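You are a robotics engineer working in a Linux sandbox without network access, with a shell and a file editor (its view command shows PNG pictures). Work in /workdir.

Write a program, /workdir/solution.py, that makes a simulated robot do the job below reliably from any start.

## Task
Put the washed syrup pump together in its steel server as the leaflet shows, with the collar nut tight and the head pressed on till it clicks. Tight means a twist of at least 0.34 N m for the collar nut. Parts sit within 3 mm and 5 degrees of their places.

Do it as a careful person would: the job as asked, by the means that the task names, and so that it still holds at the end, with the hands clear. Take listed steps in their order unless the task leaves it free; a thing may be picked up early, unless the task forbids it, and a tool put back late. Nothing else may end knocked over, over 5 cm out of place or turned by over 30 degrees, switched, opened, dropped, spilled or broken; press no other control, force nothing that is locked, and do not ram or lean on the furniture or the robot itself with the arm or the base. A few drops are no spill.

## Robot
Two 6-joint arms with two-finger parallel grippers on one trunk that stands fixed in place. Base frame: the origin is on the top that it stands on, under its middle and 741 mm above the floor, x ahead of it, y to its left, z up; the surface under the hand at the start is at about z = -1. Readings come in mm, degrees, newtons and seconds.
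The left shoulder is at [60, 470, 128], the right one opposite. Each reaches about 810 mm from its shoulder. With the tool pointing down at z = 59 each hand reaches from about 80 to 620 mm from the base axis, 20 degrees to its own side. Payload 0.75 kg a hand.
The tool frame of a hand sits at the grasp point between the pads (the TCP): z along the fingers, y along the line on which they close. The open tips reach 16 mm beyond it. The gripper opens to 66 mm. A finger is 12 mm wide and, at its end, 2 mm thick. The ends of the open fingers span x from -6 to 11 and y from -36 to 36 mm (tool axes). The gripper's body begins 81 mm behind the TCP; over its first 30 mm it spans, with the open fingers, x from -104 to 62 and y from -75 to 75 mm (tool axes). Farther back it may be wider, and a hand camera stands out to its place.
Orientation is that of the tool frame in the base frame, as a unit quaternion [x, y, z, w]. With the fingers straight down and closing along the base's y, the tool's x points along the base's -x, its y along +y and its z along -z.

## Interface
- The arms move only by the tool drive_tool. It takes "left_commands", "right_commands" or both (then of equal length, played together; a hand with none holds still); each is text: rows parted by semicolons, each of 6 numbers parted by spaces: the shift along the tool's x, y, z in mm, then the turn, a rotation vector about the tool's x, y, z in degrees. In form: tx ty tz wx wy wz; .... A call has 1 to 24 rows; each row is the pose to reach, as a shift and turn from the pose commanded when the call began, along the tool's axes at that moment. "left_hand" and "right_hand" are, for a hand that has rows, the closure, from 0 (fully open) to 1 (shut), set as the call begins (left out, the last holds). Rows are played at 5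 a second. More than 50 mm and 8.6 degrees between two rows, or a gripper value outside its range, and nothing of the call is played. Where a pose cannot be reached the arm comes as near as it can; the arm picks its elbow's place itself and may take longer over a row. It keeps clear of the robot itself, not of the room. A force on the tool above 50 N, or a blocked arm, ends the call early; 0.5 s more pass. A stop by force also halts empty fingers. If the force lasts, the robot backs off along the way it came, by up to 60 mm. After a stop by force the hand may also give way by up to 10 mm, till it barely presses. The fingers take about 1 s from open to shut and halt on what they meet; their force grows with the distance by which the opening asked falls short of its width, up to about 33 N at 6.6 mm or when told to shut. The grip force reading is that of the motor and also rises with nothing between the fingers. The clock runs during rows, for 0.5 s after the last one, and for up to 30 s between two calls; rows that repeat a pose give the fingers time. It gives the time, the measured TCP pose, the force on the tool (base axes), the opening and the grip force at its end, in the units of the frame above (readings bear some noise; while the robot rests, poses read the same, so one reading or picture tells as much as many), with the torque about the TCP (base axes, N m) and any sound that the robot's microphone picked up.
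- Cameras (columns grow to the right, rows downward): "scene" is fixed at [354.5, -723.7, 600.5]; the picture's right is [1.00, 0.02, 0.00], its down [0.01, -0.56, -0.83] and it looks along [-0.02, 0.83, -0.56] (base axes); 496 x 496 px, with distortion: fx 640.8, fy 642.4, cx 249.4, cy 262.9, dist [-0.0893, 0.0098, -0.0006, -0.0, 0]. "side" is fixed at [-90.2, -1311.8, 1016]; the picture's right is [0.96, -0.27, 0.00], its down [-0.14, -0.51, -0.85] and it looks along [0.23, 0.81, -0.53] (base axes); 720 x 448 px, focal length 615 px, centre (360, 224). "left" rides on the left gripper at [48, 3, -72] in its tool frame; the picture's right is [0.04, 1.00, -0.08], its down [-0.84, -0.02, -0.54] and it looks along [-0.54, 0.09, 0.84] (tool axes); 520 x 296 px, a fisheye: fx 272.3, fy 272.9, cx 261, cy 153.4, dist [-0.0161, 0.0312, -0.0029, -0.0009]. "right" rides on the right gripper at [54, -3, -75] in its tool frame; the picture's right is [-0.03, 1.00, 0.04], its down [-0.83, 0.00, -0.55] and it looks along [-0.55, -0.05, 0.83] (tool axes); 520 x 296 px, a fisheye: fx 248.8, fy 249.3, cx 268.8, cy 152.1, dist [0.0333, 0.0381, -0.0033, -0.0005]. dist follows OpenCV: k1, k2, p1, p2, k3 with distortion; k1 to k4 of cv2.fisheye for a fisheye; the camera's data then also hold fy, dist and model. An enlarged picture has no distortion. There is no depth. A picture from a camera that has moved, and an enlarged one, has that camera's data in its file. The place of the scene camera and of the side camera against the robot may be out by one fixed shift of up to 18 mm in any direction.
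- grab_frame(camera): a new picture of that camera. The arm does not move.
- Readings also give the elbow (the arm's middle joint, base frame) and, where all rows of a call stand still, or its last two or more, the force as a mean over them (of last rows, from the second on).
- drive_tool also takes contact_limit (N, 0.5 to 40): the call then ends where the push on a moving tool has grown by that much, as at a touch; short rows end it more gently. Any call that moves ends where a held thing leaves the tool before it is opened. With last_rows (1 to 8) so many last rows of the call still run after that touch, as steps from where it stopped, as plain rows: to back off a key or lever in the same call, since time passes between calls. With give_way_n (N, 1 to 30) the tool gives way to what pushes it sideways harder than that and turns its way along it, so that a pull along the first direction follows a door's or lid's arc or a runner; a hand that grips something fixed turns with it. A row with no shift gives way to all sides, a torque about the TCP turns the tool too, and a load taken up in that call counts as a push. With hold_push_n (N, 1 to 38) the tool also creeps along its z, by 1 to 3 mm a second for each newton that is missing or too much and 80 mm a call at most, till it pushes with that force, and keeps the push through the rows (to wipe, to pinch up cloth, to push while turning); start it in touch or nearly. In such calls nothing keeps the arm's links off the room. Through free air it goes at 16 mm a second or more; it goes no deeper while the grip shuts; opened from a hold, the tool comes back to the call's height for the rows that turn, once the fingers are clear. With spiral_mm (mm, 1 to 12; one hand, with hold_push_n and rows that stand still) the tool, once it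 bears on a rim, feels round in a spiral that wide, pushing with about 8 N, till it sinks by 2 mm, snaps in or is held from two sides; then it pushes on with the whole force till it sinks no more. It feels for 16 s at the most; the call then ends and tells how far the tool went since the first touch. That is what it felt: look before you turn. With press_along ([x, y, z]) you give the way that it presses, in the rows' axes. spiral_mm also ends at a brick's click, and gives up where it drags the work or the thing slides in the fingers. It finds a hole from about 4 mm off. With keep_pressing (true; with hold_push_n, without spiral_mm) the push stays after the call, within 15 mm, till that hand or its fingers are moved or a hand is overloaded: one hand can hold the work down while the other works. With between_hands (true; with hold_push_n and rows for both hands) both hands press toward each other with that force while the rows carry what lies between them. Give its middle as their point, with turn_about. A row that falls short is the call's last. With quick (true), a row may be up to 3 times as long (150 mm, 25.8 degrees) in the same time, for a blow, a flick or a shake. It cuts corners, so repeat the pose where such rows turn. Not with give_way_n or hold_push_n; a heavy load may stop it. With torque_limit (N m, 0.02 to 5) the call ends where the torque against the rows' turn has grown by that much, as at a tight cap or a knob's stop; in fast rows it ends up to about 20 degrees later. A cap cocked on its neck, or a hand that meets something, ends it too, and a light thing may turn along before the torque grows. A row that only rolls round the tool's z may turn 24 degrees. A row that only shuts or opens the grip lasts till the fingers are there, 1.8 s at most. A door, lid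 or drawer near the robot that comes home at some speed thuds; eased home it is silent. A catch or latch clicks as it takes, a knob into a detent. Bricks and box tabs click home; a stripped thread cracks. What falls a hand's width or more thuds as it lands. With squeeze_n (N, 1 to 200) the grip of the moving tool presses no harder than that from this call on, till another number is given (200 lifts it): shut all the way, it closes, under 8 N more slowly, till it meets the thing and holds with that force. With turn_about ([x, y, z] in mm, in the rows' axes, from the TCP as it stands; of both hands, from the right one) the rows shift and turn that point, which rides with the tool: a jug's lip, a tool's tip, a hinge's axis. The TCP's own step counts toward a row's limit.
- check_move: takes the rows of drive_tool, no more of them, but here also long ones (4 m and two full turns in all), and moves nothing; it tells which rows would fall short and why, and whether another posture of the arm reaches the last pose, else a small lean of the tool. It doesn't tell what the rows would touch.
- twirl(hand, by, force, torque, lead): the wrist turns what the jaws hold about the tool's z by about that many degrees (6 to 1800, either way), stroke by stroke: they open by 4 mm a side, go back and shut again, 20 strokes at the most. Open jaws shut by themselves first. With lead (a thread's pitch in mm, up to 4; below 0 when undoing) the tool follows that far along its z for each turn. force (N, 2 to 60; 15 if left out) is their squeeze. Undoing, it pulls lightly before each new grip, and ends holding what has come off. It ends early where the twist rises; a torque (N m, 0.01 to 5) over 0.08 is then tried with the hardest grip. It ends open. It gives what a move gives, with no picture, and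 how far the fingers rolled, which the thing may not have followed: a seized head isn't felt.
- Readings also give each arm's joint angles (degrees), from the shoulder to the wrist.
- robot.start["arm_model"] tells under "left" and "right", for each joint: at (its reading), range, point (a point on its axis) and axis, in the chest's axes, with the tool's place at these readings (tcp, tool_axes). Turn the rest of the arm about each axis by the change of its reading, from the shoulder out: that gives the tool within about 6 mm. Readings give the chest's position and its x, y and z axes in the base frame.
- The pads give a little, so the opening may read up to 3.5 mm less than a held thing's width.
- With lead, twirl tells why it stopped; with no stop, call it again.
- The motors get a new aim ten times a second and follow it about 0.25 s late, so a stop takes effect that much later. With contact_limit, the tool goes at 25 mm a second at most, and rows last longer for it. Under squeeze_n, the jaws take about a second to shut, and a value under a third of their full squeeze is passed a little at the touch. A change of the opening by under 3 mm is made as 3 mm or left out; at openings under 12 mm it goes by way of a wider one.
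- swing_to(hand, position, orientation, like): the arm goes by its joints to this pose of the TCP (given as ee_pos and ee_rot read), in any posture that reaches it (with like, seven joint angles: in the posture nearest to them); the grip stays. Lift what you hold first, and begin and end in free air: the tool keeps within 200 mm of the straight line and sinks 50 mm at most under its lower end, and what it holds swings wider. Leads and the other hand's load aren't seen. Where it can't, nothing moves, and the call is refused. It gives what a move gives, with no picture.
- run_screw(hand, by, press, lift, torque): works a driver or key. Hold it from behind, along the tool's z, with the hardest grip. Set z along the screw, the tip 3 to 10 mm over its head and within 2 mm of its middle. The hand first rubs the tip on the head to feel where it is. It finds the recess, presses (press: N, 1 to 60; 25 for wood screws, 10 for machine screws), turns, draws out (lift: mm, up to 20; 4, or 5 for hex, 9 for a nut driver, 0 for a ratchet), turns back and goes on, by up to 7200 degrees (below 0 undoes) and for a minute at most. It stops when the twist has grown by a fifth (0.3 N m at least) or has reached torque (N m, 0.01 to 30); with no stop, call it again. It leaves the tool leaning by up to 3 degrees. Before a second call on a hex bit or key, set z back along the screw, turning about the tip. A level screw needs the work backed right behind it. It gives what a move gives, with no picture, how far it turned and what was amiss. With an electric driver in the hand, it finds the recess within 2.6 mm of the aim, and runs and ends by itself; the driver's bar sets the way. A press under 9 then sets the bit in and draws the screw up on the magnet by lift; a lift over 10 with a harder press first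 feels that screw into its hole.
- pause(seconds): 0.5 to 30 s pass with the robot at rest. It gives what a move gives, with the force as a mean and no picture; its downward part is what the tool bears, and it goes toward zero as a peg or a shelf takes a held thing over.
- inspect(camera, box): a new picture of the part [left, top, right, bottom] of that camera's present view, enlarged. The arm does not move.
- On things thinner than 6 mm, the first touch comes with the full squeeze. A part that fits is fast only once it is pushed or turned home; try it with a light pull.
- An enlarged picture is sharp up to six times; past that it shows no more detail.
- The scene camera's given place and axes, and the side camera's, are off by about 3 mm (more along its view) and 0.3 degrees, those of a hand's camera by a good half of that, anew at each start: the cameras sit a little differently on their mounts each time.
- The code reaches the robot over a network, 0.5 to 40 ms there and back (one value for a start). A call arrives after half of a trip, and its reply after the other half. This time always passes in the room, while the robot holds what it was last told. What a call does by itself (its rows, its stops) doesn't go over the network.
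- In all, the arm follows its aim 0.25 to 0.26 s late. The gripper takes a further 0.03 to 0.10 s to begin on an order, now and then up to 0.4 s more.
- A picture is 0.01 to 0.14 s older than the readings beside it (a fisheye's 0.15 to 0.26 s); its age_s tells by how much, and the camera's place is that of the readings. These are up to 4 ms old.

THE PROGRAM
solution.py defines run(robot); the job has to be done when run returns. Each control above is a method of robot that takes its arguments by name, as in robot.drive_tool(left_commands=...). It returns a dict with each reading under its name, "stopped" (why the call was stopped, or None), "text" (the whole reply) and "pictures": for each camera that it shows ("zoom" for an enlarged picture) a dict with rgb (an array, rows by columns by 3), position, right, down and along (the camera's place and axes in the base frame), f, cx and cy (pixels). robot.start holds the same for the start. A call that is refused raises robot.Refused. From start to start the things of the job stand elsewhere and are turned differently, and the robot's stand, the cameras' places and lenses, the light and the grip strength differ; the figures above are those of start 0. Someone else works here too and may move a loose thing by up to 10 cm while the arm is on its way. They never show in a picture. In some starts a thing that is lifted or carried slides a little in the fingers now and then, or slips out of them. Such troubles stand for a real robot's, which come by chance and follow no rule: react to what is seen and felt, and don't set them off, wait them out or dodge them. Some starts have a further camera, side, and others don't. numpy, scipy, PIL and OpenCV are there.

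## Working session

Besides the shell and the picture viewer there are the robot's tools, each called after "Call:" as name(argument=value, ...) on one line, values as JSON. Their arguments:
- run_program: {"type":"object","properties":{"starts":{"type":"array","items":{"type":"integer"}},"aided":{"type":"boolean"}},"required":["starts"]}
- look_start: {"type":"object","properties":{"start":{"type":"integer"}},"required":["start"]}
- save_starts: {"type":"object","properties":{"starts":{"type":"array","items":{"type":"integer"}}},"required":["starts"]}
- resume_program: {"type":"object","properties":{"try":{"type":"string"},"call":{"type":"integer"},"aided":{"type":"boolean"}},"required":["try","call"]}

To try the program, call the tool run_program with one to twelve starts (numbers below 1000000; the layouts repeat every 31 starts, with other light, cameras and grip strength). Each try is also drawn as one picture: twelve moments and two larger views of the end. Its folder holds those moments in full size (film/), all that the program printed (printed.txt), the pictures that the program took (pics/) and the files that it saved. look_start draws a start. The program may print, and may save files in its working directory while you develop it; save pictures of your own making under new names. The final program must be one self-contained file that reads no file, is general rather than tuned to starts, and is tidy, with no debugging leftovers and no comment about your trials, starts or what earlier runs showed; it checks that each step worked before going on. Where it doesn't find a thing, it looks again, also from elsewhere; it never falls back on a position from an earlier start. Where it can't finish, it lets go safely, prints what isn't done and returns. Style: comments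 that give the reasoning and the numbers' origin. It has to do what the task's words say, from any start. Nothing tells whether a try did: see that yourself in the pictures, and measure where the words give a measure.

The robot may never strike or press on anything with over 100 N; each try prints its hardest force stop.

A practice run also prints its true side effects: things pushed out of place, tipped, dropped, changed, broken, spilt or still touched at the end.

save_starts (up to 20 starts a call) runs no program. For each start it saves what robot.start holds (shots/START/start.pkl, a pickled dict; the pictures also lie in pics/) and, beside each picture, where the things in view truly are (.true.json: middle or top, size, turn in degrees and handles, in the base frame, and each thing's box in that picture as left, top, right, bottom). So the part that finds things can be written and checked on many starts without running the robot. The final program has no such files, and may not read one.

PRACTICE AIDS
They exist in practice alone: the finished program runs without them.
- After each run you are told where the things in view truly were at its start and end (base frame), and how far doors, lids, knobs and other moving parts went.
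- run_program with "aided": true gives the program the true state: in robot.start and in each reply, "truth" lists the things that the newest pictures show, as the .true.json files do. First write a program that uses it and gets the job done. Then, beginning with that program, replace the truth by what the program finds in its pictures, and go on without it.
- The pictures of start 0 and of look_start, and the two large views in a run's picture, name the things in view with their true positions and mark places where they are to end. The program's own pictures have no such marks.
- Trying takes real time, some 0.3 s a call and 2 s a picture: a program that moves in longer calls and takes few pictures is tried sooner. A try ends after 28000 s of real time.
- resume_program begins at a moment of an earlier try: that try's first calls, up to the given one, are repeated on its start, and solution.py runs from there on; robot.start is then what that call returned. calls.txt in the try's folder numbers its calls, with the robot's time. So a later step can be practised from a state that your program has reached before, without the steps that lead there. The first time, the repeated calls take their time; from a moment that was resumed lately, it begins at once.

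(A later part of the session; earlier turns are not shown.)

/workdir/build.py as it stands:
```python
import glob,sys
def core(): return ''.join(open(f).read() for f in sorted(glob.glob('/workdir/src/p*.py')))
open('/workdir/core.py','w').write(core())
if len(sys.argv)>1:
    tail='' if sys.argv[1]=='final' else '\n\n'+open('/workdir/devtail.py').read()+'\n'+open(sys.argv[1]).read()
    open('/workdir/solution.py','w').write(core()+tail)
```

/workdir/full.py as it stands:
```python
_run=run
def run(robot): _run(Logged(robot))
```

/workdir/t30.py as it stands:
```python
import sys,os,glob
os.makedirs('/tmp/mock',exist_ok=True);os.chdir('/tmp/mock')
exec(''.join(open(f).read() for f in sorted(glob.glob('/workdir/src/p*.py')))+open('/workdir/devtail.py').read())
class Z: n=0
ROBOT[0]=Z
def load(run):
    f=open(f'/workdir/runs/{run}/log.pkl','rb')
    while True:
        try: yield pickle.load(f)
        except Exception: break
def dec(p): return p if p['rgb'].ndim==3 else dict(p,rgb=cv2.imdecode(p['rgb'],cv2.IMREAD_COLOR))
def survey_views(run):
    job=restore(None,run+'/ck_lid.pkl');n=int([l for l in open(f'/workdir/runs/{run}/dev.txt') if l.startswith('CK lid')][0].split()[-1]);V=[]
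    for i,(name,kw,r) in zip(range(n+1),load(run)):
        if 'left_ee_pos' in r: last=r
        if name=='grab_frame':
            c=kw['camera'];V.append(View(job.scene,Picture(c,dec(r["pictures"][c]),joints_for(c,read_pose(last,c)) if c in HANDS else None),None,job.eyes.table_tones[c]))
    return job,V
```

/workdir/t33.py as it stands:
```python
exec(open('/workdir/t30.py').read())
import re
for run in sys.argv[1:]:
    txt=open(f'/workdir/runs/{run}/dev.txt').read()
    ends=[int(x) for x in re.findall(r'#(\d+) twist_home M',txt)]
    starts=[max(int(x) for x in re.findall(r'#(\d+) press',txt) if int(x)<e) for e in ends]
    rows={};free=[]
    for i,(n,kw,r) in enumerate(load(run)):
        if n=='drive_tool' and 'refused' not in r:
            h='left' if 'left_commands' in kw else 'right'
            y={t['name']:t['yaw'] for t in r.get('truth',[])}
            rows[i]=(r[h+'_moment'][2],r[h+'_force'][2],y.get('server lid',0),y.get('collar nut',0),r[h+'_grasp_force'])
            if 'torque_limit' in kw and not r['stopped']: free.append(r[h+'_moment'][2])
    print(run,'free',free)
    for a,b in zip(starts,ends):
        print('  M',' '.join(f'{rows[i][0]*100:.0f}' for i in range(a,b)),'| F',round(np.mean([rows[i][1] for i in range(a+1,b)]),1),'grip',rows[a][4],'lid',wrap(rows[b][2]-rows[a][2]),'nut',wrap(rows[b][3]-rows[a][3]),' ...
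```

Call:
resume_program(try="055_start279", call=327, aided=true)

```text
start 279: the program ran to its end; ended at 740 s after 124 calls; force stops 0; side effects: none; picture: runs/059_start279/film.png
truly, at the start (base frame, mm): syrup server middle [210.0, -220.0, 48.0], turned 171.0 degrees; server lid middle [376.0, 213.0, 14.0], turned 129.0 degrees; pump cylinder middle [425.0, -15.0, 49.0], turned 98.0 degrees; valve ball middle [278.0, 126.0, 6.0], turned 143.0 degrees; pump spring middle [514.0, 163.0, 21.0], turned 98.0 degrees; pump plunger middle [325.0, 95.0, 50.0], turned 1.0 degrees; portion ring middle [374.0, -103.0, 6.0], turned -32.0 degrees; valve ball middle [211.0, -37.0, 6.0], turned 92.0 degrees; collar nut middle [409.0, -187.0, 10.0], turned -19.0 degrees; pump head middle [151.0, 29.0, 14.0], turned -66.0 degrees; ball rest middle [291.0, -3.0, 3.0], turned -94.0 degrees; leaflet middle [652.0, 49.0, 123.0], turned -87.0 degrees; letter tile middle [293.0, 342.0, 6.0], turned -58.0 degrees; scrap tray middle [334.0, -402.0, 9.0], turned -107.0 degrees; letter tile middle [206.0, 345.0, 6.0], turned -100.0 degrees; letter tile middle [385.0, 403.0, 6.0], turned 25.0 degrees
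truly, at the end (base frame, mm): syrup server middle [210.0, -220.0, 48.0], turned 171.0 degrees; server lid middle [376.0, 213.0, 14.0], turned 129.0 degrees; pump cylinder middle [440.0, 10.0, 49.0], turned 101.0 degrees; valve ball middle [278.0, 126.0, 6.0], turned 143.0 degrees; pump spring middle [514.0, 163.0, 21.0], turned 98.0 degrees; pump plunger middle [325.0, 95.0, 50.0], turned 1.0 degrees; portion ring middle [416.0, -361.0, 6.0], turned -147.0 degrees; valve ball middle [211.0, -37.0, 6.0], turned 92.0 degrees; collar nut middle [131.0, -40.0, 10.0], turned -91.0 degrees; pump head middle [205.0, 63.0, 14.0], turned 158.0 degrees; letter tile middle [204.0, 481.0, 6.0], turned -95.0 degrees; letter tile middle [342.0, 465.0, 6.0], turned -128.0 degrees; letter board middle [338.0, 704.0, 8.0], turned -87.0 degrees; letter tile middle [416.0, 483.0, 6.0], turned -83.0 degrees; letter tile middle [222.0, 407.0, 6.0], turned -1.0 degrees; scrap tray middle [333.0, -410.0, 9.0], turned -100.0 degrees
#23 nut TROUBLE stopped in row 19 (right hand): the held thing left the tool; the commanded pose is now th
#53 None TROUBLE the cylinder is not where it was
```

```bash
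cd /workdir && cat runs/059_start279/dev.txt | cut -c1-220; ls runs/059_start279/film
```

```text
#0 server_shift None 
#0 drag_server  
  #2 confirm right nut 1  score 0.58 err 5 share 0.74 n 113 sur 1.5 True
  #7 r nut:88/189/0.4
#7 bears_out nut (array([ 409.2 , -234.02,   19.86]), 180) 
#7 find nut True 
#7 direct nut None 
#7 relay nut ('right', 34, 0, -7) 
  #12 r nut:90/188/2.3
  #14 r nut:90/186/0.6
  #16 r nut:90/185/0.7
  #22 r nut:90/182/0.4
#22 take nut right open 53.3 lean/twist [ 179.3 -146. ] mid [ 3.11  0.08 14.56] 
#22 handover right left nut (array([  48.,    4.,   85.,   55.,   27., -148.]), array([380.,   0., 370.]), -124, 15) 
#23 heard thud stopped stopped in row 19 (right hand): the held thing left the tool; the commanded pose is now the measured one
#23 turn_over raised Bump('stopped in row 19 (right hand): the held thing left the tool; the commanded pose is now the measured one')
#23 fetch raised Bump('stopped in row 19 (right hand): the held thing left the tool; the commanded pose is now the measured one')
TROUBLE nut stopped in row 19 (right hand): the held thing left the tool; the commanded pose is now the measured one
  #29 confirm right server 1  score 0.57 err 508 share 0.16 n 187 sur 2.4 False
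  #31 confirm scene server 1  score 0.65 err 6 share 0.91 n 331 sur 1.1 True
#31 find server True 
#31 server_shift None 
#31 drag_server  
  #33 confirm right nut 1  score 0.56 err 525 share 0.20 n 148 sur 0.9 False
  #34 confirm right nut 1 lying score 0.55 err 519 share 0.26 n 179 sur 1.5 False
  #35 confirm right nut 1 lying score 0.56 err 492 share 0.14 n 187 sur 1.1 False
  #37 confirm scene nut 1  score 0.72 err 3 share 0.76 n 148 sur 1.4 True
  #42 r nut:85/190/0.5
#42 bears_out nut (array([525.22, -27.51,  19.89]), 180) 
#42 find nut True 
  #47 r nut:88/190/0.4
#47 bears_out nut (array([525.77, -27.37,  20.23]), 180) 
#47 direct cylinder ('right', -265, 15, 0) 
#47 stand_for right cylinder (array([136., -40.,   0.]), -265, 0) 
#47 relay cylinder ('right', 51, 15, 0) 
  #53 r cyl:85/159/4.8 nut:96/80/2.3
#53 take raised Lost('the cylinder is not where it was')
#53 make_room raised Lost('the cylinder is not where it was')
#53 fetch raised Lost('the cylinder is not where it was')
TROUBLE None the cylinder is not where it was
  #59 confirm right cylinder 1  score 0.81 err 5 share 0.89 n 218 sur 2.2 True
  #63 r cyl:90/224/1.1 nut:95/59/1.1
#63 bears_out cylinder (array([444.79,   9.83,  -2.98]), 0) 
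#63 find cylinder True 
#63 server_shift None 
#63 drag_server  
#63 direct nut None 
#63 relay nut ('right', 74, 38, -7) 
  #69 r nut:85/178/0.7
  #71 r nut:87/174/1.1
  #79 r nut:89/169/0.5
#79 take nut right open 53.6 lean/twist [-141.3 -107.3] mid [ 7.72  0.15 13.66] 
#79 handover right left nut (array([  62.,   -2.,   84.,   12.,   40., -104.]), array([280.,   0., 370.]), -183, 15) 
  #83 r nut:83/169/0.5
  #88 l nut:85/143/1.0
  #90 l nut:79/142/1.3
  #92 l nut:83/141/0.6
  #104 l nut:82/137/0.5
#104 turn_over nut open 52.9 lean/twist [  14.1 -177.6] mid [2.77 0.1  9.12] 
#104 fetch nut  cpu12
#105 direct nut ('right', -250, 5, 0) 
#105 stand_for left nut (array([136., -40.,   0.]), -142, 0) 
  #110 l nut:81/137/0.4
#116 press firm True miss [-0.21 -0.68  6.71 -0.06  0.03 -0.37] F [-0.2, -0.4, 11.6] 
  #121 l nut:89/140/2.5
#121 set_down nut  
00_539s.png
01_539s.png
02_568s.png
03_568s.png
04_587s.png
05_597s.png
06_630s.png
07_663s.png
08_702s.png
09_702s.png
10_740s.png
11_740s.png
```

View /workdir/runs/059_start279/film.png

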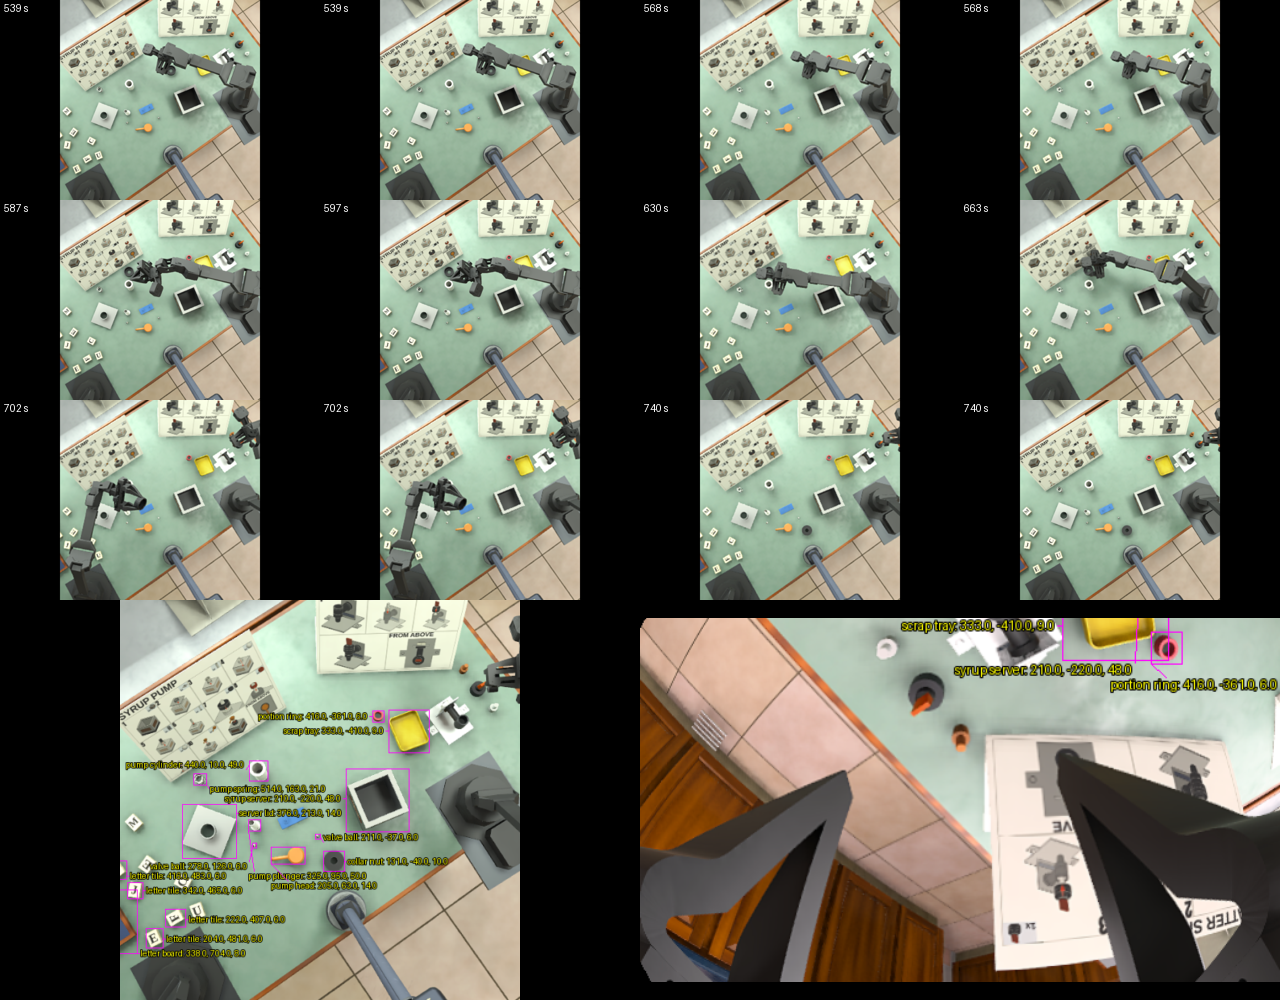

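```bash
cd /workdir && cp -r src src_v12 && python3 build.py full.py && timeout 500 python3 mock.py 050_start285 2>&1 | tail -5
```

```text
DONE calls 564 cpu 97 z 88.0 off [0. 0.] tilt 0.0 yaw 0.0
050_start285 bad 0 t 96 relays ['lid', 'spr'] ['right [ 7.  0. 36. 90.]', 'left [inf  0.  0.  0.]', 'right [ 7.  0. 36. 90.]', 'right [ 7.  0. 36. 90.]', 'right [ 7.  0. 36. 90.]', 'right [ 7.  0. 36. 90.]', 'right [ 7.  0. 36. 90.]', 'right [ 7.  0. 36. 90.]'] ['left 9.7', 'right 9.8'] 10.8
```

Call:
run_program(starts=[310,311,312,313,314,315,316,317,318], aided=true)

```text
start 310: the program ran to its end; ended at 1158 s after 791 calls; force stops 0; side effects: none; picture: runs/060_start310/film.png
truly, at the start (base frame, mm): syrup server middle [210.0, -220.0, 48.0], turned 171.0 degrees; server lid middle [376.0, 213.0, 14.0], turned 129.0 degrees; pump cylinder middle [425.0, -15.0, 49.0], turned 98.0 degrees; valve ball middle [278.0, 126.0, 6.0], turned 143.0 degrees; pump spring middle [514.0, 163.0, 21.0], turned 98.0 degrees; pump plunger middle [325.0, 95.0, 50.0], turned 1.0 degrees; portion ring middle [374.0, -103.0, 6.0], turned -32.0 degrees; valve ball middle [211.0, -37.0, 6.0], turned 92.0 degrees; collar nut middle [409.0, -187.0, 10.0], turned -19.0 degrees; pump head middle [151.0, 29.0, 14.0], turned -66.0 degrees; ball rest middle [291.0, -3.0, 3.0], turned -94.0 degrees; scrap tray middle [334.0, -402.0, 9.0], turned -107.0 degrees; letter tile middle [293.0, 342.0, 6.0], turned -58.0 degrees; letter tile middle [206.0, 345.0, 6.0], turned -100.0 degrees; leaflet middle [597.0, -492.0, 123.0], turned -119.0 degrees; leaflet middle [652.0, 49.0, 123.0], turned -87.0 degrees
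truly, at the end (base frame, mm): syrup server middle [209.0, -217.0, 48.0], turned 169.0 degrees; server lid middle [209.0, -217.0, 104.0], turned 79.0 degrees; pump cylinder middle [210.0, -217.0, 78.0], turned 105.0 degrees; pump spring middle [210.0, -216.0, 61.0], turned 59.0 degrees; pump plunger middle [210.0, -217.0, 134.0], turned -6.0 degrees; portion ring middle [209.0, -217.0, 139.0], turned -22.0 degrees; collar nut middle [209.0, -217.0, 121.0], turned 114.0 degrees; pump head middle [205.0, -240.0, 185.0], turned -11.0 degrees; letter tile middle [204.0, 481.0, 6.0], turned -95.0 degrees; letter tile middle [342.0, 465.0, 6.0], turned -128.0 degrees; letter board middle [338.0, 704.0, 8.0], turned -87.0 degrees; letter tile middle [416.0, 483.0, 6.0], turned -83.0 degrees; letter tile middle [222.0, 407.0, 6.0], turned -1.0 degrees; scrap tray middle [334.0, -402.0, 9.0], turned -107.0 degrees; letter tile middle [385.0, 403.0, 6.0], turned 25.0 degrees; letter tile middle [483.0, 483.0, 6.0], turned -74.0 degrees
DONE calls 786 cpu 177 z 88.1 off [ 1.8  -0.82] tilt 0.8 yaw -0.1

start 311: the program ran to its end; ended at 1205 s after 875 calls; force stops 0; side effects: none; picture: runs/060_start311/film.png
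truly, at the start (base frame, mm): syrup server middle [380.0, 28.0, 40.0], turned -94.0 degrees; server lid middle [262.0, 212.0, 7.0], turned 71.0 degrees; pump cylinder middle [151.0, 67.0, 41.0], turned 124.0 degrees; valve ball middle [467.0, 64.0, -2.0], turned 101.0 degrees; pump spring middle [485.0, 14.0, 13.0], turned -146.0 degrees; pump plunger middle [356.0, -70.0, 42.0], turned -155.0 degrees; portion ring middle [394.0, -159.0, -1.0], turned -157.0 degrees; valve ball middle [532.0, -164.0, -2.0], turned -71.0 degrees; collar nut middle [434.0, 180.0, 3.0], turned 147.0 degrees; pump head middle [265.0, -170.0, 6.0], turned 53.0 degrees; ball rest middle [261.0, -4.0, -4.0], turned -88.0 degrees; letter tile middle [247.0, 334.0, -1.0], turned -39.0 degrees; letter tile middle [333.0, 357.0, -1.0], turned -85.0 degrees; leaflet middle [638.0, 121.0, 136.0], turned -82.0 degrees; scrap tray middle [239.0, -375.0, 4.0], turned -122.0 degrees; letter tile middle [231.0, 399.0, -1.0], turned 18.0 degrees
truly, at the end (base frame, mm): syrup server middle [364.0, 52.0, 40.0], turned -94.0 degrees; server lid middle [365.0, 52.0, 95.0], turned 86.0 degrees; pump cylinder middle [365.0, 53.0, 70.0], turned 146.0 degrees; valve ball middle [365.0, 52.0, 166.0], turned -168.0 degrees; pump spring middle [364.0, 53.0, 53.0], turned 175.0 degrees; pump plunger middle [365.0, 52.0, 125.0], turned -149.0 degrees; portion ring middle [365.0, 52.0, 129.0], turned -139.0 degrees; valve ball middle [365.0, 53.0, 32.0], turned 41.0 degrees; collar nut middle [365.0, 52.0, 111.0], turned -48.0 degrees; pump head middle [389.0, 51.0, 175.0], turned 86.0 degrees; letter tile middle [250.0, 502.0, -1.0], turned -104.0 degrees; letter tile middle [330.0, 505.0, -1.0], turned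 -84.0 degrees; letter tile middle [407.0, 532.0, -1.0], turned -59.0 degrees; letter tile middle [305.0, 442.0, -1.0], turned -87.0 degrees; letter tile middle [373.0, 432.0, -1.0], turned 39.0 degrees; letter tile middle [231.0, 399.0, -1.0], turned 18.0 degrees
DONE calls 870 cpu 187 z 87.6 off [ 0.12 -1.54] tilt 0.2 yaw 0.4

start 312: the program ran to its end; ended at 1089 s after 791 calls; force stops 0; side effects: none; picture: runs/060_start312/film.png
truly, at the start (base frame, mm): syrup server middle [459.0, -240.0, 42.0], turned 91.0 degrees; server lid middle [345.0, -117.0, 10.0], turned 26.0 degrees; pump cylinder middle [221.0, -71.0, 43.0], turned -74.0 degrees; valve ball middle [210.0, -313.0, 1.0], turned 83.0 degrees; pump spring middle [425.0, 123.0, 16.0], turned -12.0 degrees; pump plunger middle [196.0, -175.0, 44.0], turned 166.0 degrees; portion ring middle [358.0, -388.0, 2.0], turned 130.0 degrees; valve ball middle [161.0, -253.0, 1.0], turned -53.0 degrees; collar nut middle [470.0, -59.0, 6.0], turned -171.0 degrees; pump head middle [259.0, -288.0, 9.0], turned -30.0 degrees; letter tile middle [229.0, 133.0, 3.0], turned -33.0 degrees; letter tile middle [313.0, 166.0, 3.0], turned -34.0 degrees; ball rest middle [245.0, -185.0, -1.0], turned 93.0 degrees; letter tile middle [364.0, 241.0, 3.0], turned -25.0 degrees; letter tile middle [265.0, 256.0, 3.0], turned -87.0 degrees; letter tile middle [151.0, 242.0, 3.0], turned -9.0 degrees
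truly, at the end (base frame, mm): syrup server middle [458.0, -240.0, 42.0], turned 88.0 degrees; server lid middle [459.0, -239.0, 95.0], turned -2.0 degrees; pump cylinder middle [459.0, -239.0, 70.0], turned -114.0 degrees; pump spring middle [458.0, -239.0, 54.0], turned -45.0 degrees; pump plunger middle [459.0, -240.0, 123.0], turned 128.0 degrees; portion ring middle [459.0, -240.0, 128.0], turned -156.0 degrees; collar nut middle [459.0, -239.0, 111.0], turned -5.0 degrees; pump head middle [436.0, -240.0, 172.0], turned -90.0 degrees; scrap tray middle [235.0, -549.0, 7.0], turned -103.0 degrees; letter board middle [366.0, 566.0, 4.0], turned -32.0 degrees; leaflet middle [565.0, -633.0, 131.0], turned -73.0 degrees; letter tile middle [388.0, 369.0, 3.0], turned -121.0 degrees; letter tile middle [319.0, 325.0, 3.0], turned -53.0 degrees; letter tile middle [179.0, 304.0, 3.0], turned -117.0 degrees; letter tile middle [265.0, 256.0, 3.0], turned -87.0 degrees; letter tile middle [479.0, 304.0, 3.0], turned -124.0 degrees
DONE calls 786 cpu 115 z 88.6 off [1.13 0.73] tilt 0.9 yaw 1.6

start 313: the program ran to its end; ended at 1107 s after 801 calls; force stops 0; side effects: none; picture: runs/060_start313/film.png
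truly, at the start (base frame, mm): syrup server middle [407.0, -51.0, 44.0], turned -80.0 degrees; server lid middle [373.0, 96.0, 10.0], turned -76.0 degrees; pump cylinder middle [353.0, -237.0, 45.0], turned -154.0 degrees; valve ball middle [539.0, -107.0, 1.0], turned 84.0 degrees; pump spring middle [445.0, 238.0, 16.0], turned 17.0 degrees; pump plunger middle [235.0, -153.0, 46.0], turned 123.0 degrees; portion ring middle [422.0, -210.0, 1.0], turned -88.0 degrees; valve ball middle [290.0, -244.0, 1.0], turned 97.0 degrees; collar nut middle [175.0, -18.0, 6.0], turned 17.0 degrees; pump head middle [115.0, -205.0, 9.0], turned -51.0 degrees; ball rest middle [290.0, -85.0, -2.0], turned 110.0 degrees; letter tile middle [322.0, 276.0, 2.0], turned -111.0 degrees; letter tile middle [210.0, 273.0, 2.0], turned -109.0 degrees; letter tile middle [424.0, 310.0, 2.0], turned 53.0 degrees; letter tile middle [373.0, 364.0, 2.0], turned -109.0 degrees; scrap tray middle [302.0, -449.0, 6.0], turned -112.0 degrees
truly, at the end (base frame, mm): syrup server middle [406.0, -53.0, 44.0], turned -82.0 degrees; server lid middle [406.0, -53.0, 101.0], turned -82.0 degrees; pump cylinder middle [405.0, -53.0, 74.0], turned -147.0 degrees; valve ball middle [406.0, -53.0, 174.0], turned 34.0 degrees; pump spring middle [405.0, -53.0, 57.0], turned -28.0 degrees; pump plunger middle [406.0, -53.0, 131.0], turned 112.0 degrees; portion ring middle [405.0, -53.0, 136.0], turned -66.0 degrees; valve ball middle [405.0, -53.0, 35.0], turned 130.0 degrees; collar nut middle [406.0, -53.0, 117.0], turned 91.0 degrees; pump head middle [382.0, -57.0, 183.0], turned -81.0 degrees; scrap tray middle [302.0, -449.0, 6.0], turned -112.0 degrees; letter board middle [383.0, 674.0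, 3.0], turned -103.0 degrees; letter tile middle [295.0, 424.0, 2.0], turned -77.0 degrees; letter tile middle [410.0, 421.0, 2.0], turned -66.0 degrees; letter tile middle [209.0, 368.0, 2.0], turned -20.0 degrees; letter tile middle [373.0, 364.0, 2.0], turned -109.0 degrees
#630 None TROUBLE the ring is not where it was
DONE calls 796 cpu 145 z 88.6 off [0.15 0.07] tilt 0.5 yaw 0.9

start 314: the program ran to its end; ended at 980 s after 721 calls; force stops 0; side effects: none; picture: runs/060_start314/film.png
truly, at the start (base frame, mm): syrup server middle [466.0, 325.0, 46.0], turned -102.0 degrees; server lid middle [310.0, 309.0, 13.0], turned -94.0 degrees; pump cylinder middle [370.0, 46.0, 47.0], turned -44.0 degrees; valve ball middle [437.0, 95.0, 5.0], turned 127.0 degrees; pump spring middle [391.0, 212.0, 20.0], turned 90.0 degrees; pump plunger middle [249.0, -18.0, 48.0], turned 64.0 degrees; portion ring middle [202.0, 167.0, 6.0], turned -61.0 degrees; valve ball middle [440.0, -12.0, 5.0], turned -160.0 degrees; collar nut middle [441.0, -79.0, 10.0], turned 29.0 degrees; pump head middle [294.0, 169.0, 13.0], turned 49.0 degrees; letter tile middle [337.0, 422.0, 5.0], turned -55.0 degrees; ball rest middle [277.0, 70.0, 3.0], turned -122.0 degrees; letter tile middle [342.0, 503.0, 5.0], turned -104.0 degrees; letter tile middle [453.0, 506.0, 5.0], turned 22.0 degrees; letter tile middle [254.0, 520.0, 5.0], turned -1.0 degrees; letter tile middle [208.0, 447.0, 5.0], turned -146.0 degrees
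truly, at the end (base frame, mm): syrup server middle [463.0, 325.0, 46.0], turned -105.0 degrees; server lid middle [463.0, 325.0, 101.0], turned -105.0 degrees; pump cylinder middle [463.0, 325.0, 75.0], turned -12.0 degrees; valve ball middle [463.0, 325.0, 38.0], turned -37.0 degrees; pump spring middle [462.0, 326.0, 59.0], turned 55.0 degrees; pump plunger middle [463.0, 325.0, 129.0], turned 111.0 degrees; portion ring middle [463.0, 325.0, 134.0], turned -46.0 degrees; valve ball middle [463.0, 325.0, 170.0], turned -127.0 degrees; collar nut middle [463.0, 325.0, 117.0], turned 42.0 degrees; pump head middle [485.0, 319.0, 180.0], turned 75.0 degrees; letter tile middle [250.0, 612.0, 5.0], turned -70.0 degrees; letter tile middle [254.0, 520.0, 5.0], turned -1.0 degrees; letter tile middle [342.0, 503.0, 5.0], turned -104.0 degrees; letter tile middle [208.0, 447.0, 5.0], turned -146.0 degrees; letter tile middle [415.0, 609.0, 5.0], turned -48.0 degrees; letter tile middle [337.0, 422.0, 5.0], turned -55.0 degrees
DONE calls 716 cpu 119 z 87.4 off [-0.28 -1.01] tilt 0.7 yaw 0.1

start 315: the program ran to its end; ended at 899 s after 654 calls; force stops 0; side effects: none; picture: runs/060_start315/film.png
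truly, at the start (base frame, mm): syrup server middle [243.0, -392.0, 40.0], turned 89.0 degrees; server lid middle [140.0, -49.0, 7.0], turned -3.0 degrees; pump cylinder middle [368.0, -25.0, 41.0], turned 155.0 degrees; valve ball middle [497.0, -202.0, -2.0], turned 160.0 degrees; pump spring middle [291.0, 33.0, 13.0], turned -4.0 degrees; pump plunger middle [406.0, -379.0, 42.0], turned -110.0 degrees; portion ring middle [136.0, -210.0, -1.0], turned -179.0 degrees; valve ball middle [446.0, -248.0, -2.0], turned 70.0 degrees; collar nut middle [389.0, -305.0, 3.0], turned 34.0 degrees; pump head middle [386.0, -482.0, 6.0], turned -145.0 degrees; letter board middle [366.0, 471.0, 1.0], turned -156.0 degrees; letter tile middle [300.0, 271.0, -1.0], turned -88.0 degrees; letter tile middle [438.0, 303.0, -1.0], turned -43.0 degrees; leaflet middle [505.0, -746.0, 116.0], turned -107.0 degrees; scrap tray middle [143.0, -629.0, 3.0], turned -85.0 degrees; letter tile middle [351.0, 201.0, -1.0], turned -140.0 degrees
truly, at the end (base frame, mm): syrup server middle [243.0, -392.0, 40.0], turned 89.0 degrees; server lid middle [243.0, -392.0, 95.0], turned -92.0 degrees; pump cylinder middle [243.0, -392.0, 69.0], turned 125.0 degrees; pump spring middle [244.0, -390.0, 53.0], turned -50.0 degrees; pump plunger middle [243.0, -392.0, 124.0], turned -102.0 degrees; portion ring middle [243.0, -392.0, 129.0], turned 129.0 degrees; collar nut middle [243.0, -392.0, 111.0], turned -115.0 degrees; pump head middle [220.0, -392.0, 176.0], turned -91.0 degrees; letter board middle [366.0, 471.0, 1.0], turned -156.0 degrees; scrap tray middle [143.0, -629.0, 3.0], turned -85.0 degrees; leaflet middle [505.0, -746.0, 116.0], turned -107.0 degrees; letter tile middle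 [300.0, 271.0, -1.0], turned -88.0 degrees; letter tile middle [438.0, 303.0, -1.0], turned -43.0 degrees
DONE calls 649 cpu 113 z 88.9 off [ 0.72 -0.12] tilt 0.5 yaw 0.2

start 316: the program ran to its end; ended at 1172 s after 846 calls; force stops 0; side effects: none; picture: runs/060_start316/film.png
truly, at the start (base frame, mm): syrup server middle [416.0, -204.0, 43.0], turned -78.0 degrees; server lid middle [285.0, 200.0, 9.0], turned -1.0 degrees; pump cylinder middle [439.0, -37.0, 44.0], turned -106.0 degrees; valve ball middle [284.0, -303.0, 1.0], turned -89.0 degrees; pump spring middle [456.0, 229.0, 16.0], turned 146.0 degrees; pump plunger middle [226.0, 48.0, 45.0], turned 72.0 degrees; portion ring middle [224.0, -265.0, 1.0], turned -176.0 degrees; valve ball middle [501.0, -94.0, 1.0], turned 75.0 degrees; collar nut middle [391.0, -353.0, 5.0], turned -83.0 degrees; pump head middle [324.0, 63.0, 9.0], turned -164.0 degrees; ball rest middle [267.0, -64.0, -2.0], turned -86.0 degrees; scrap tray middle [298.0, -401.0, 5.0], turned -62.0 degrees; leaflet middle [554.0, -539.0, 128.0], turned -90.0 degrees; letter tile middle [344.0, 315.0, 2.0], turned -40.0 degrees; letter tile middle [268.0, 333.0, 2.0], turned -134.0 degrees; leaflet middle [678.0, -65.0, 128.0], turned -90.0 degrees
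truly, at the end (base frame, mm): syrup server middle [416.0, -204.0, 43.0], turned -78.0 degrees; server lid middle [417.0, -204.0, 98.0], turned -79.0 degrees; pump cylinder middle [417.0, -204.0, 72.0], turned -118.0 degrees; valve ball middle [417.0, -204.0, 34.0], turned -35.0 degrees; pump spring middle [417.0, -205.0, 56.0], turned 45.0 degrees; pump plunger middle [416.0, -204.0, 128.0], turned 38.0 degrees; portion ring middle [417.0, -204.0, 132.0], turned 169.0 degrees; valve ball middle [416.0, -204.0, 170.0], turned 38.0 degrees; collar nut middle [417.0, -204.0, 114.0], turned 59.0 degrees; pump head middle [411.0, -181.0, 179.0], turned -168.0 degrees; letter tile middle [324.0, 466.0, 2.0], turned -77.0 degrees; letter tile middle [210.0, 465.0, 2.0], turned -129.0 degrees; letter board middle [352.0, 703.0, 2.0], turned -89.0 degrees; letter tile middle [253.0, 419.0, 2.0], turned -35.0 degrees; scrap tray middle [298.0, -401.0, 5.0], turned -62.0 degrees; letter tile middle [419.0, 458.0, 2.0], turned -54.0 degrees
DONE calls 841 cpu 157 z 88.1 off [ 0.66 -0.03] tilt 0.6 yaw 0.4

start 317: the program ran to its end; ended at 1246 s after 894 calls; force stops 0; side effects: none; picture: runs/060_start317/film.png
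truly, at the start (base frame, mm): syrup server middle [455.0, -28.0, 40.0], turned 98.0 degrees; server lid middle [509.0, 223.0, 6.0], turned 3.0 degrees; pump cylinder middle [242.0, 12.0, 41.0], turned 86.0 degrees; valve ball middle [150.0, -122.0, -3.0], turned -43.0 degrees; pump spring middle [361.0, 166.0, 13.0], turned 149.0 degrees; pump plunger middle [319.0, -352.0, 42.0], turned 157.0 degrees; portion ring middle [468.0, -343.0, -2.0], turned 4.0 degrees; valve ball middle [430.0, -160.0, -3.0], turned -134.0 degrees; collar nut middle [307.0, -79.0, 2.0], turned -79.0 degrees; pump head middle [342.0, -182.0, 6.0], turned 161.0 degrees; letter tile middle [309.0, 216.0, -2.0], turned -87.0 degrees; ball rest middle [221.0, -77.0, -5.0], turned -112.0 degrees; letter tile middle [170.0, 264.0, -2.0], turned -130.0 degrees; letter tile middle [377.0, 336.0, -2.0], turned 4.0 degrees; letter tile middle [265.0, 339.0, -2.0], turned -108.0 degrees; letter tile middle [484.0, 327.0, -2.0], turned -76.0 degrees
truly, at the end (base frame, mm): syrup server middle [456.0, -27.0, 40.0], turned 97.0 degrees; server lid middle [456.0, -27.0, 96.0], turned -83.0 degrees; pump cylinder middle [457.0, -26.0, 70.0], turned 63.0 degrees; valve ball middle [457.0, -26.0, 31.0], turned 43.0 degrees; pump spring middle [456.0, -27.0, 53.0], turned 129.0 degrees; pump plunger middle [456.0, -26.0, 126.0], turned -179.0 degrees; portion ring middle [457.0, -26.0, 131.0], turned 140.0 degrees; valve ball middle [456.0, -26.0, 169.0], turned -142.0 degrees; collar nut middle [456.0, -27.0, 113.0], turned 24.0 degrees; pump head middle [480.0, -24.0, 178.0], turned 97.0 degrees; letter board middle [344.0, 641.0, 0.0], turned -97.0 degrees; scrap tray middle [262.0, -469.0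, 2.0], turned -116.0 degrees; leaflet middle [519.0, -603.0, 133.0], turned -91.0 degrees; letter tile middle [272.0, 411.0, -2.0], turned -120.0 degrees; letter tile middle [352.0, 406.0, -2.0], turned -71.0 degrees; letter tile middle [265.0, 339.0, -2.0], turned -108.0 degrees
DONE calls 889 cpu 155 z 87.7 off [1.31 1.35] tilt 0.5 yaw -0.2

start 318: the program ran to its end; ended at 1236 s after 842 calls; force stops 0; side effects: none; picture: runs/060_start318/film.png
truly, at the start (base frame, mm): syrup server middle [377.0, -50.0, 42.0], turned -91.0 degrees; server lid middle [237.0, 138.0, 10.0], turned -176.0 degrees; pump cylinder middle [438.0, -226.0, 43.0], turned -163.0 degrees; valve ball middle [189.0, -69.0, 1.0], turned -82.0 degrees; pump spring middle [395.0, 242.0, 16.0], turned 56.0 degrees; pump plunger middle [430.0, 154.0, 44.0], turned -102.0 degrees; portion ring middle [464.0, -28.0, 2.0], turned 40.0 degrees; valve ball middle [92.0, -66.0, 1.0], turned 68.0 degrees; collar nut middle [365.0, -234.0, 6.0], turned -129.0 degrees; pump head middle [107.0, 6.0, 9.0], turned -99.0 degrees; ball rest middle [258.0, -62.0, -1.0], turned -62.0 degrees; letter tile middle [269.0, 293.0, 2.0], turned -93.0 degrees; scrap tray middle [216.0, -372.0, 7.0], turned -117.0 degrees; leaflet middle [661.0, -49.0, 119.0], turned -101.0 degrees; letter tile middle [290.0, 355.0, 2.0], turned -80.0 degrees; letter tile middle [412.0, 372.0, 2.0], turned 0.0 degrees
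truly, at the end (base frame, mm): syrup server middle [366.0, 24.0, 42.0], turned -94.0 degrees; server lid middle [366.0, 24.0, 96.0], turned 176.0 degrees; pump cylinder middle [366.0, 24.0, 71.0], turned -97.0 degrees; valve ball middle [366.0, 24.0, 34.0], turned 11.0 degrees; pump spring middle [365.0, 24.0, 55.0], turned 29.0 degrees; pump plunger middle [367.0, 23.0, 124.0], turned -122.0 degrees; portion ring middle [367.0, 24.0, 129.0], turned -23.0 degrees; collar nut middle [366.0, 24.0, 112.0], turned 25.0 degrees; pump head middle [344.0, 25.0, 174.0], turned -94.0 degrees; letter tile middle [210.0, 552.0, 2.0], turned -35.0 degrees; letter tile middle [342.0, 496.0, 2.0], turned -44.0 degrees; leaflet middle [496.0, -517.0, 119.0], turned -55.0 degrees; letter tile middle [316.0, 423.0, 2.0], turned -91.0 degrees; letter tile middle [433.0, 491.0, 2.0], turned -60.0 degrees; scrap tray middle [216.0, -372.0, 7.0], turned -117.0 degrees; letter tile middle [214.0, 369.0, 2.0], turned 33.0 degrees
#64 None TROUBLE the server is not where it was
DONE calls 837 cpu 208 z 88.0 off [ 1.66 -1.83] tilt 0.3 yaw -0.0
```

```bash
cd /workdir && python3 t33.py $(cd runs; ls -d 060_*) 2>&1 | cut -c1-200; grep -v confirm runs/060_start318/dev.txt | head -30 | cut -c1-200; grep -B8 -A8 TROUBLE runs/060_start313/dev.txt | cut -c1-200
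```

```text
060_start310 free [-0.01, 0.06, 0.04, 0.03, 0.05, 0.05, 0.06, 0.05, 0.08, 0.09, 0.08, 0.08, 0.06, 0.07, 0.01, 0.08, 0.11, 0.1, 0.05, 0.1, 0.06, 0.06, 0.09, 0.05, 0.07, 0.04, 0.08, 0.05, 0.04, 0.05, 0.
  M 2 34 60 61 58 | F 15.0 grip 32.9 lid 0.0 nut -1.0 rel 35.0
060_start311 free [0.04, 0.06, 0.02, 0.02, 0.08, 0.02, 0.05, 0.04, 0.05, 0.04, 0.06, -0.02, 0.03, 0.08, 0.06, 0.03, 0.04, 0.07, 0.02, 0.02, 0.04, 0.05, 0.06, 0.04, 0.05, 0.02, 0.05, 0.05, 0.05, 0.06, 
  M 1 24 25 32 34 46 48 63 | F 14.7 grip 32.6 lid -1.0 nut -8.0 rel -134.0
060_start312 free [0.07, 0.09, 0.12, 0.12, 0.07, 0.06, 0.08, 0.16, 0.06, 0.07, 0.11, 0.11, -0.02, 0.1, 0.12, 0.09, 0.04, 0.1, 0.12, 0.17, 0.08, 0.11, 0.13, 0.11, 0.04, 0.09, 0.12, 0.16, 0.06, 0.12, 0.
  M 0 63 47 50 | F 10.8 grip 33.0 lid 0.0 nut -2.0 rel -4.0
060_start313 free [0.03, 0.02, 0.02, 0.06, 0.06, 0.04, 0.0, 0.07, 0.05, 0.04, 0.02, 0.06, 0.11, 0.06, 0.07, 0.03, 0.05, 0.07, 0.06, 0.09, 0.09, 0.07, 0.08, 0.0, 0.06, 0.03, 0.04, 0.07, 0.08, 0.09, 0.0
  M 12 35 57 53 71 | F 9.0 grip 32.8 lid 0.0 nut -1.0 rel 173.0
060_start314 free [0.04, 0.05, 0.06, 0.02, 0.07, 0.02, 0.05, 0.06, 0.07, 0.02, 0.04, 0.01, 0.06, 0.08, 0.04, 0.05, 0.07, 0.03, 0.05, 0.05, 0.01, 0.06, 0.07, 0.04, 0.05, 0.05, 0.08, 0.02, 0.02, 0.08, 0
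  M 19 34 44 48 59 62 | F 15.4 grip 31.8 lid 0.0 nut -4.0 rel 147.0
060_start315 free [0.07, 0.04, 0.02, 0.07, 0.03, 0.04, 0.01, 0.02, 0.04, 0.04, 0.04, 0.05, 0.01, 0.06, 0.05, 0.07, 0.0, 0.03, 0.05, 0.08, 0.11, 0.05, 0.03, 0.08, 0.04, 0.05, 0.04, 0.02, 0.06, 0.0, 0.0
  M 12 23 36 46 45 57 41 40 18 20 13 4 1 | F 19.1 grip 33.2 lid -1.0 nut -4.0 rel -20.0
  M 15 43 55 57 58 | F 12.7 grip 33.1 lid -1.0 nut -1.0 rel -23.0
060_start316 free [0.03, 0.05, 0.03, 0.01, 0.0, 0.06, 0.05, 0.04, 0.05, 0.08, 0.05, 0.08, 0.09, 0.0, 0.04, 0.0, 0.03, 0.0, 0.04, 0.05, 0.06, 0.05, 0.02, 0.05, 0.05, 0.02, 0.03, 0.01, 0.04, 0.0, 0.01, 
  M 20 45 56 52 61 | F 10.9 grip 32.5 lid -1.0 nut -3.0 rel 137.0
060_start317 free [0.01, 0.04, 0.09, 0.08, 0.09, 0.02, 0.08, 0.12, 0.11, 0.03, 0.09, 0.11, 0.03, 0.08, 0.06, 0.08, 0.01, 0.09, 0.04, 0.06, 0.06, 0.05, -0.02, 0.06, 0.09, 0.07, 0.09, 0.08, 0.07, 0.07, 
  M 10 44 62 51 | F 12.2 grip 33.5 lid 0.0 nut -1.0 rel 108.0
060_start318 free [0.05, 0.03, 0.06, 0.02, 0.01, 0.05, 0.02, 0.05, 0.03, 0.05, 0.05, 0.04, 0.03, 0.04, 0.03, 0.07, 0.06, 0.06, 0.05, 0.05, 0.06, 0.02, 0.08, 0.04, 0.03, 0.05, 0.04, 0.06, 0.03, 0.07, 0
  M 3 48 53 48 49 60 | F 11.0 grip 33.2 lid -2.0 nut -5.0 rel -151.0
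CK lid call 56
#56 server_shift [ -0. -60.   0.] cpu58
  #62 r ser:98/216/3.4 rin:90/40/3.6
  #64 r ser:10/207/1.2! rin:84/76/0.9
#64 drag_server raised Lost('the server is not where it was')
#64 fetch raised Lost('the server is not where it was')
TROUBLE None the server is not where it was
#70 find server True 
#70 server_shift None cpu11
#70 drag_server  cpu11
#70 direct lid ('left', -62, 15, 0) 
  #80 l lid:87/250/1.6
  #82 l lid:90/244/1.2 nut:78/120/2.0
  #89 l lid:83/233/0.2 ser:82/165/0.8 cyl:77/141/3.7 nut:78/120/0.2
#89 take lid left open 40.6 lean/twist [14.6 65.4] mid [ 3.49 -0.01  9.09] 
#89 fetch lid  cpu20
  #93 l lid:78/234/0.4 cyl:75/178/1.1
  #94 l lid:78/223/1.1 cyl:60/178/0.6 ser:73/89/1.1
  #95 l cyl:78/178/0.8 lid:75/130/0.3 ser:97/110/3.9
  #99 l lid:78/222/0.8 cyl:58/216/1.1 nut:94/68/2.6
#99 check_mouth lid off [ 0.72 -0.58  5.26] tilt 0.3 lean 14.7 mid [3.64 0.02 8.93] 
  #108 l lid:78/223/0.5 cyl:65/215/1.1 nut:95/64/2.0
#108 check_mouth lid off [0.29 0.39 2.32] tilt 0.3 lean 14.8 mid [3.64 0.02 9.  ] 
#111 press firm False miss [ 0.57 -0.37 -0.1  -0.16 -0.26 -0.01] F [0.5, -0.6, 1.8] 
  #112 l lid:75/224/1.1 cyl:66/217/0.8 nut:96/67/1.5
#112 check_mouth lid off [ 0.58  0.33 -4.76] tilt 0.4 lean 14.9 mid [3.85 0.02 8.63] 
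#112 enter lid  
#119 press firm True miss [ 0.57 -0.88  3.85 -0.36 -0.12 -0.45] F [-1.7, 1.8, 11.1] 
#123 seat lid  
  #124 l cyl:73/219/0.8 lid:58/207/0.7 nut:96/147/1.3 ser:100/50/1.9
  #624 r nut:86/126/0.6
#624 measure nut True z 19.5 off [-0.59 -0.5 ] tilt 0.2 yaw -34.4 
#624 check_seat nut z 19.2 off [0. 0.] tilt 0.0 yaw 0.0 seated True TRUE [([406.0, -53.0, 118.0], 91.0, 0, [106.0, 129.0])] 
CK ring call 624
#624 direct ring ('right', 36, 10, 0) 
  #630 r rin:0/120/0.0!
#630 take raised Lost('the ring is not where it was')
#630 fetch raised Lost('the ring is not where it was')
TROUBLE None the ring is not where it was
  #637 confirm scene ring 1  score 0.72 err 2 share 0.90 n 122 sur 0.4 True
  #641 r rin:92/121/0.8
#641 bears_out ring (array([ 413.42, -267.55,   -6.08]), 0) 
#641 find ring True 
#641 direct ring ('right', 30, 10, 0) 
  #647 r rin:100/120/1.4
  #649 r rin:98/120/0.5
  #661 r rin:95/107/0.6
```

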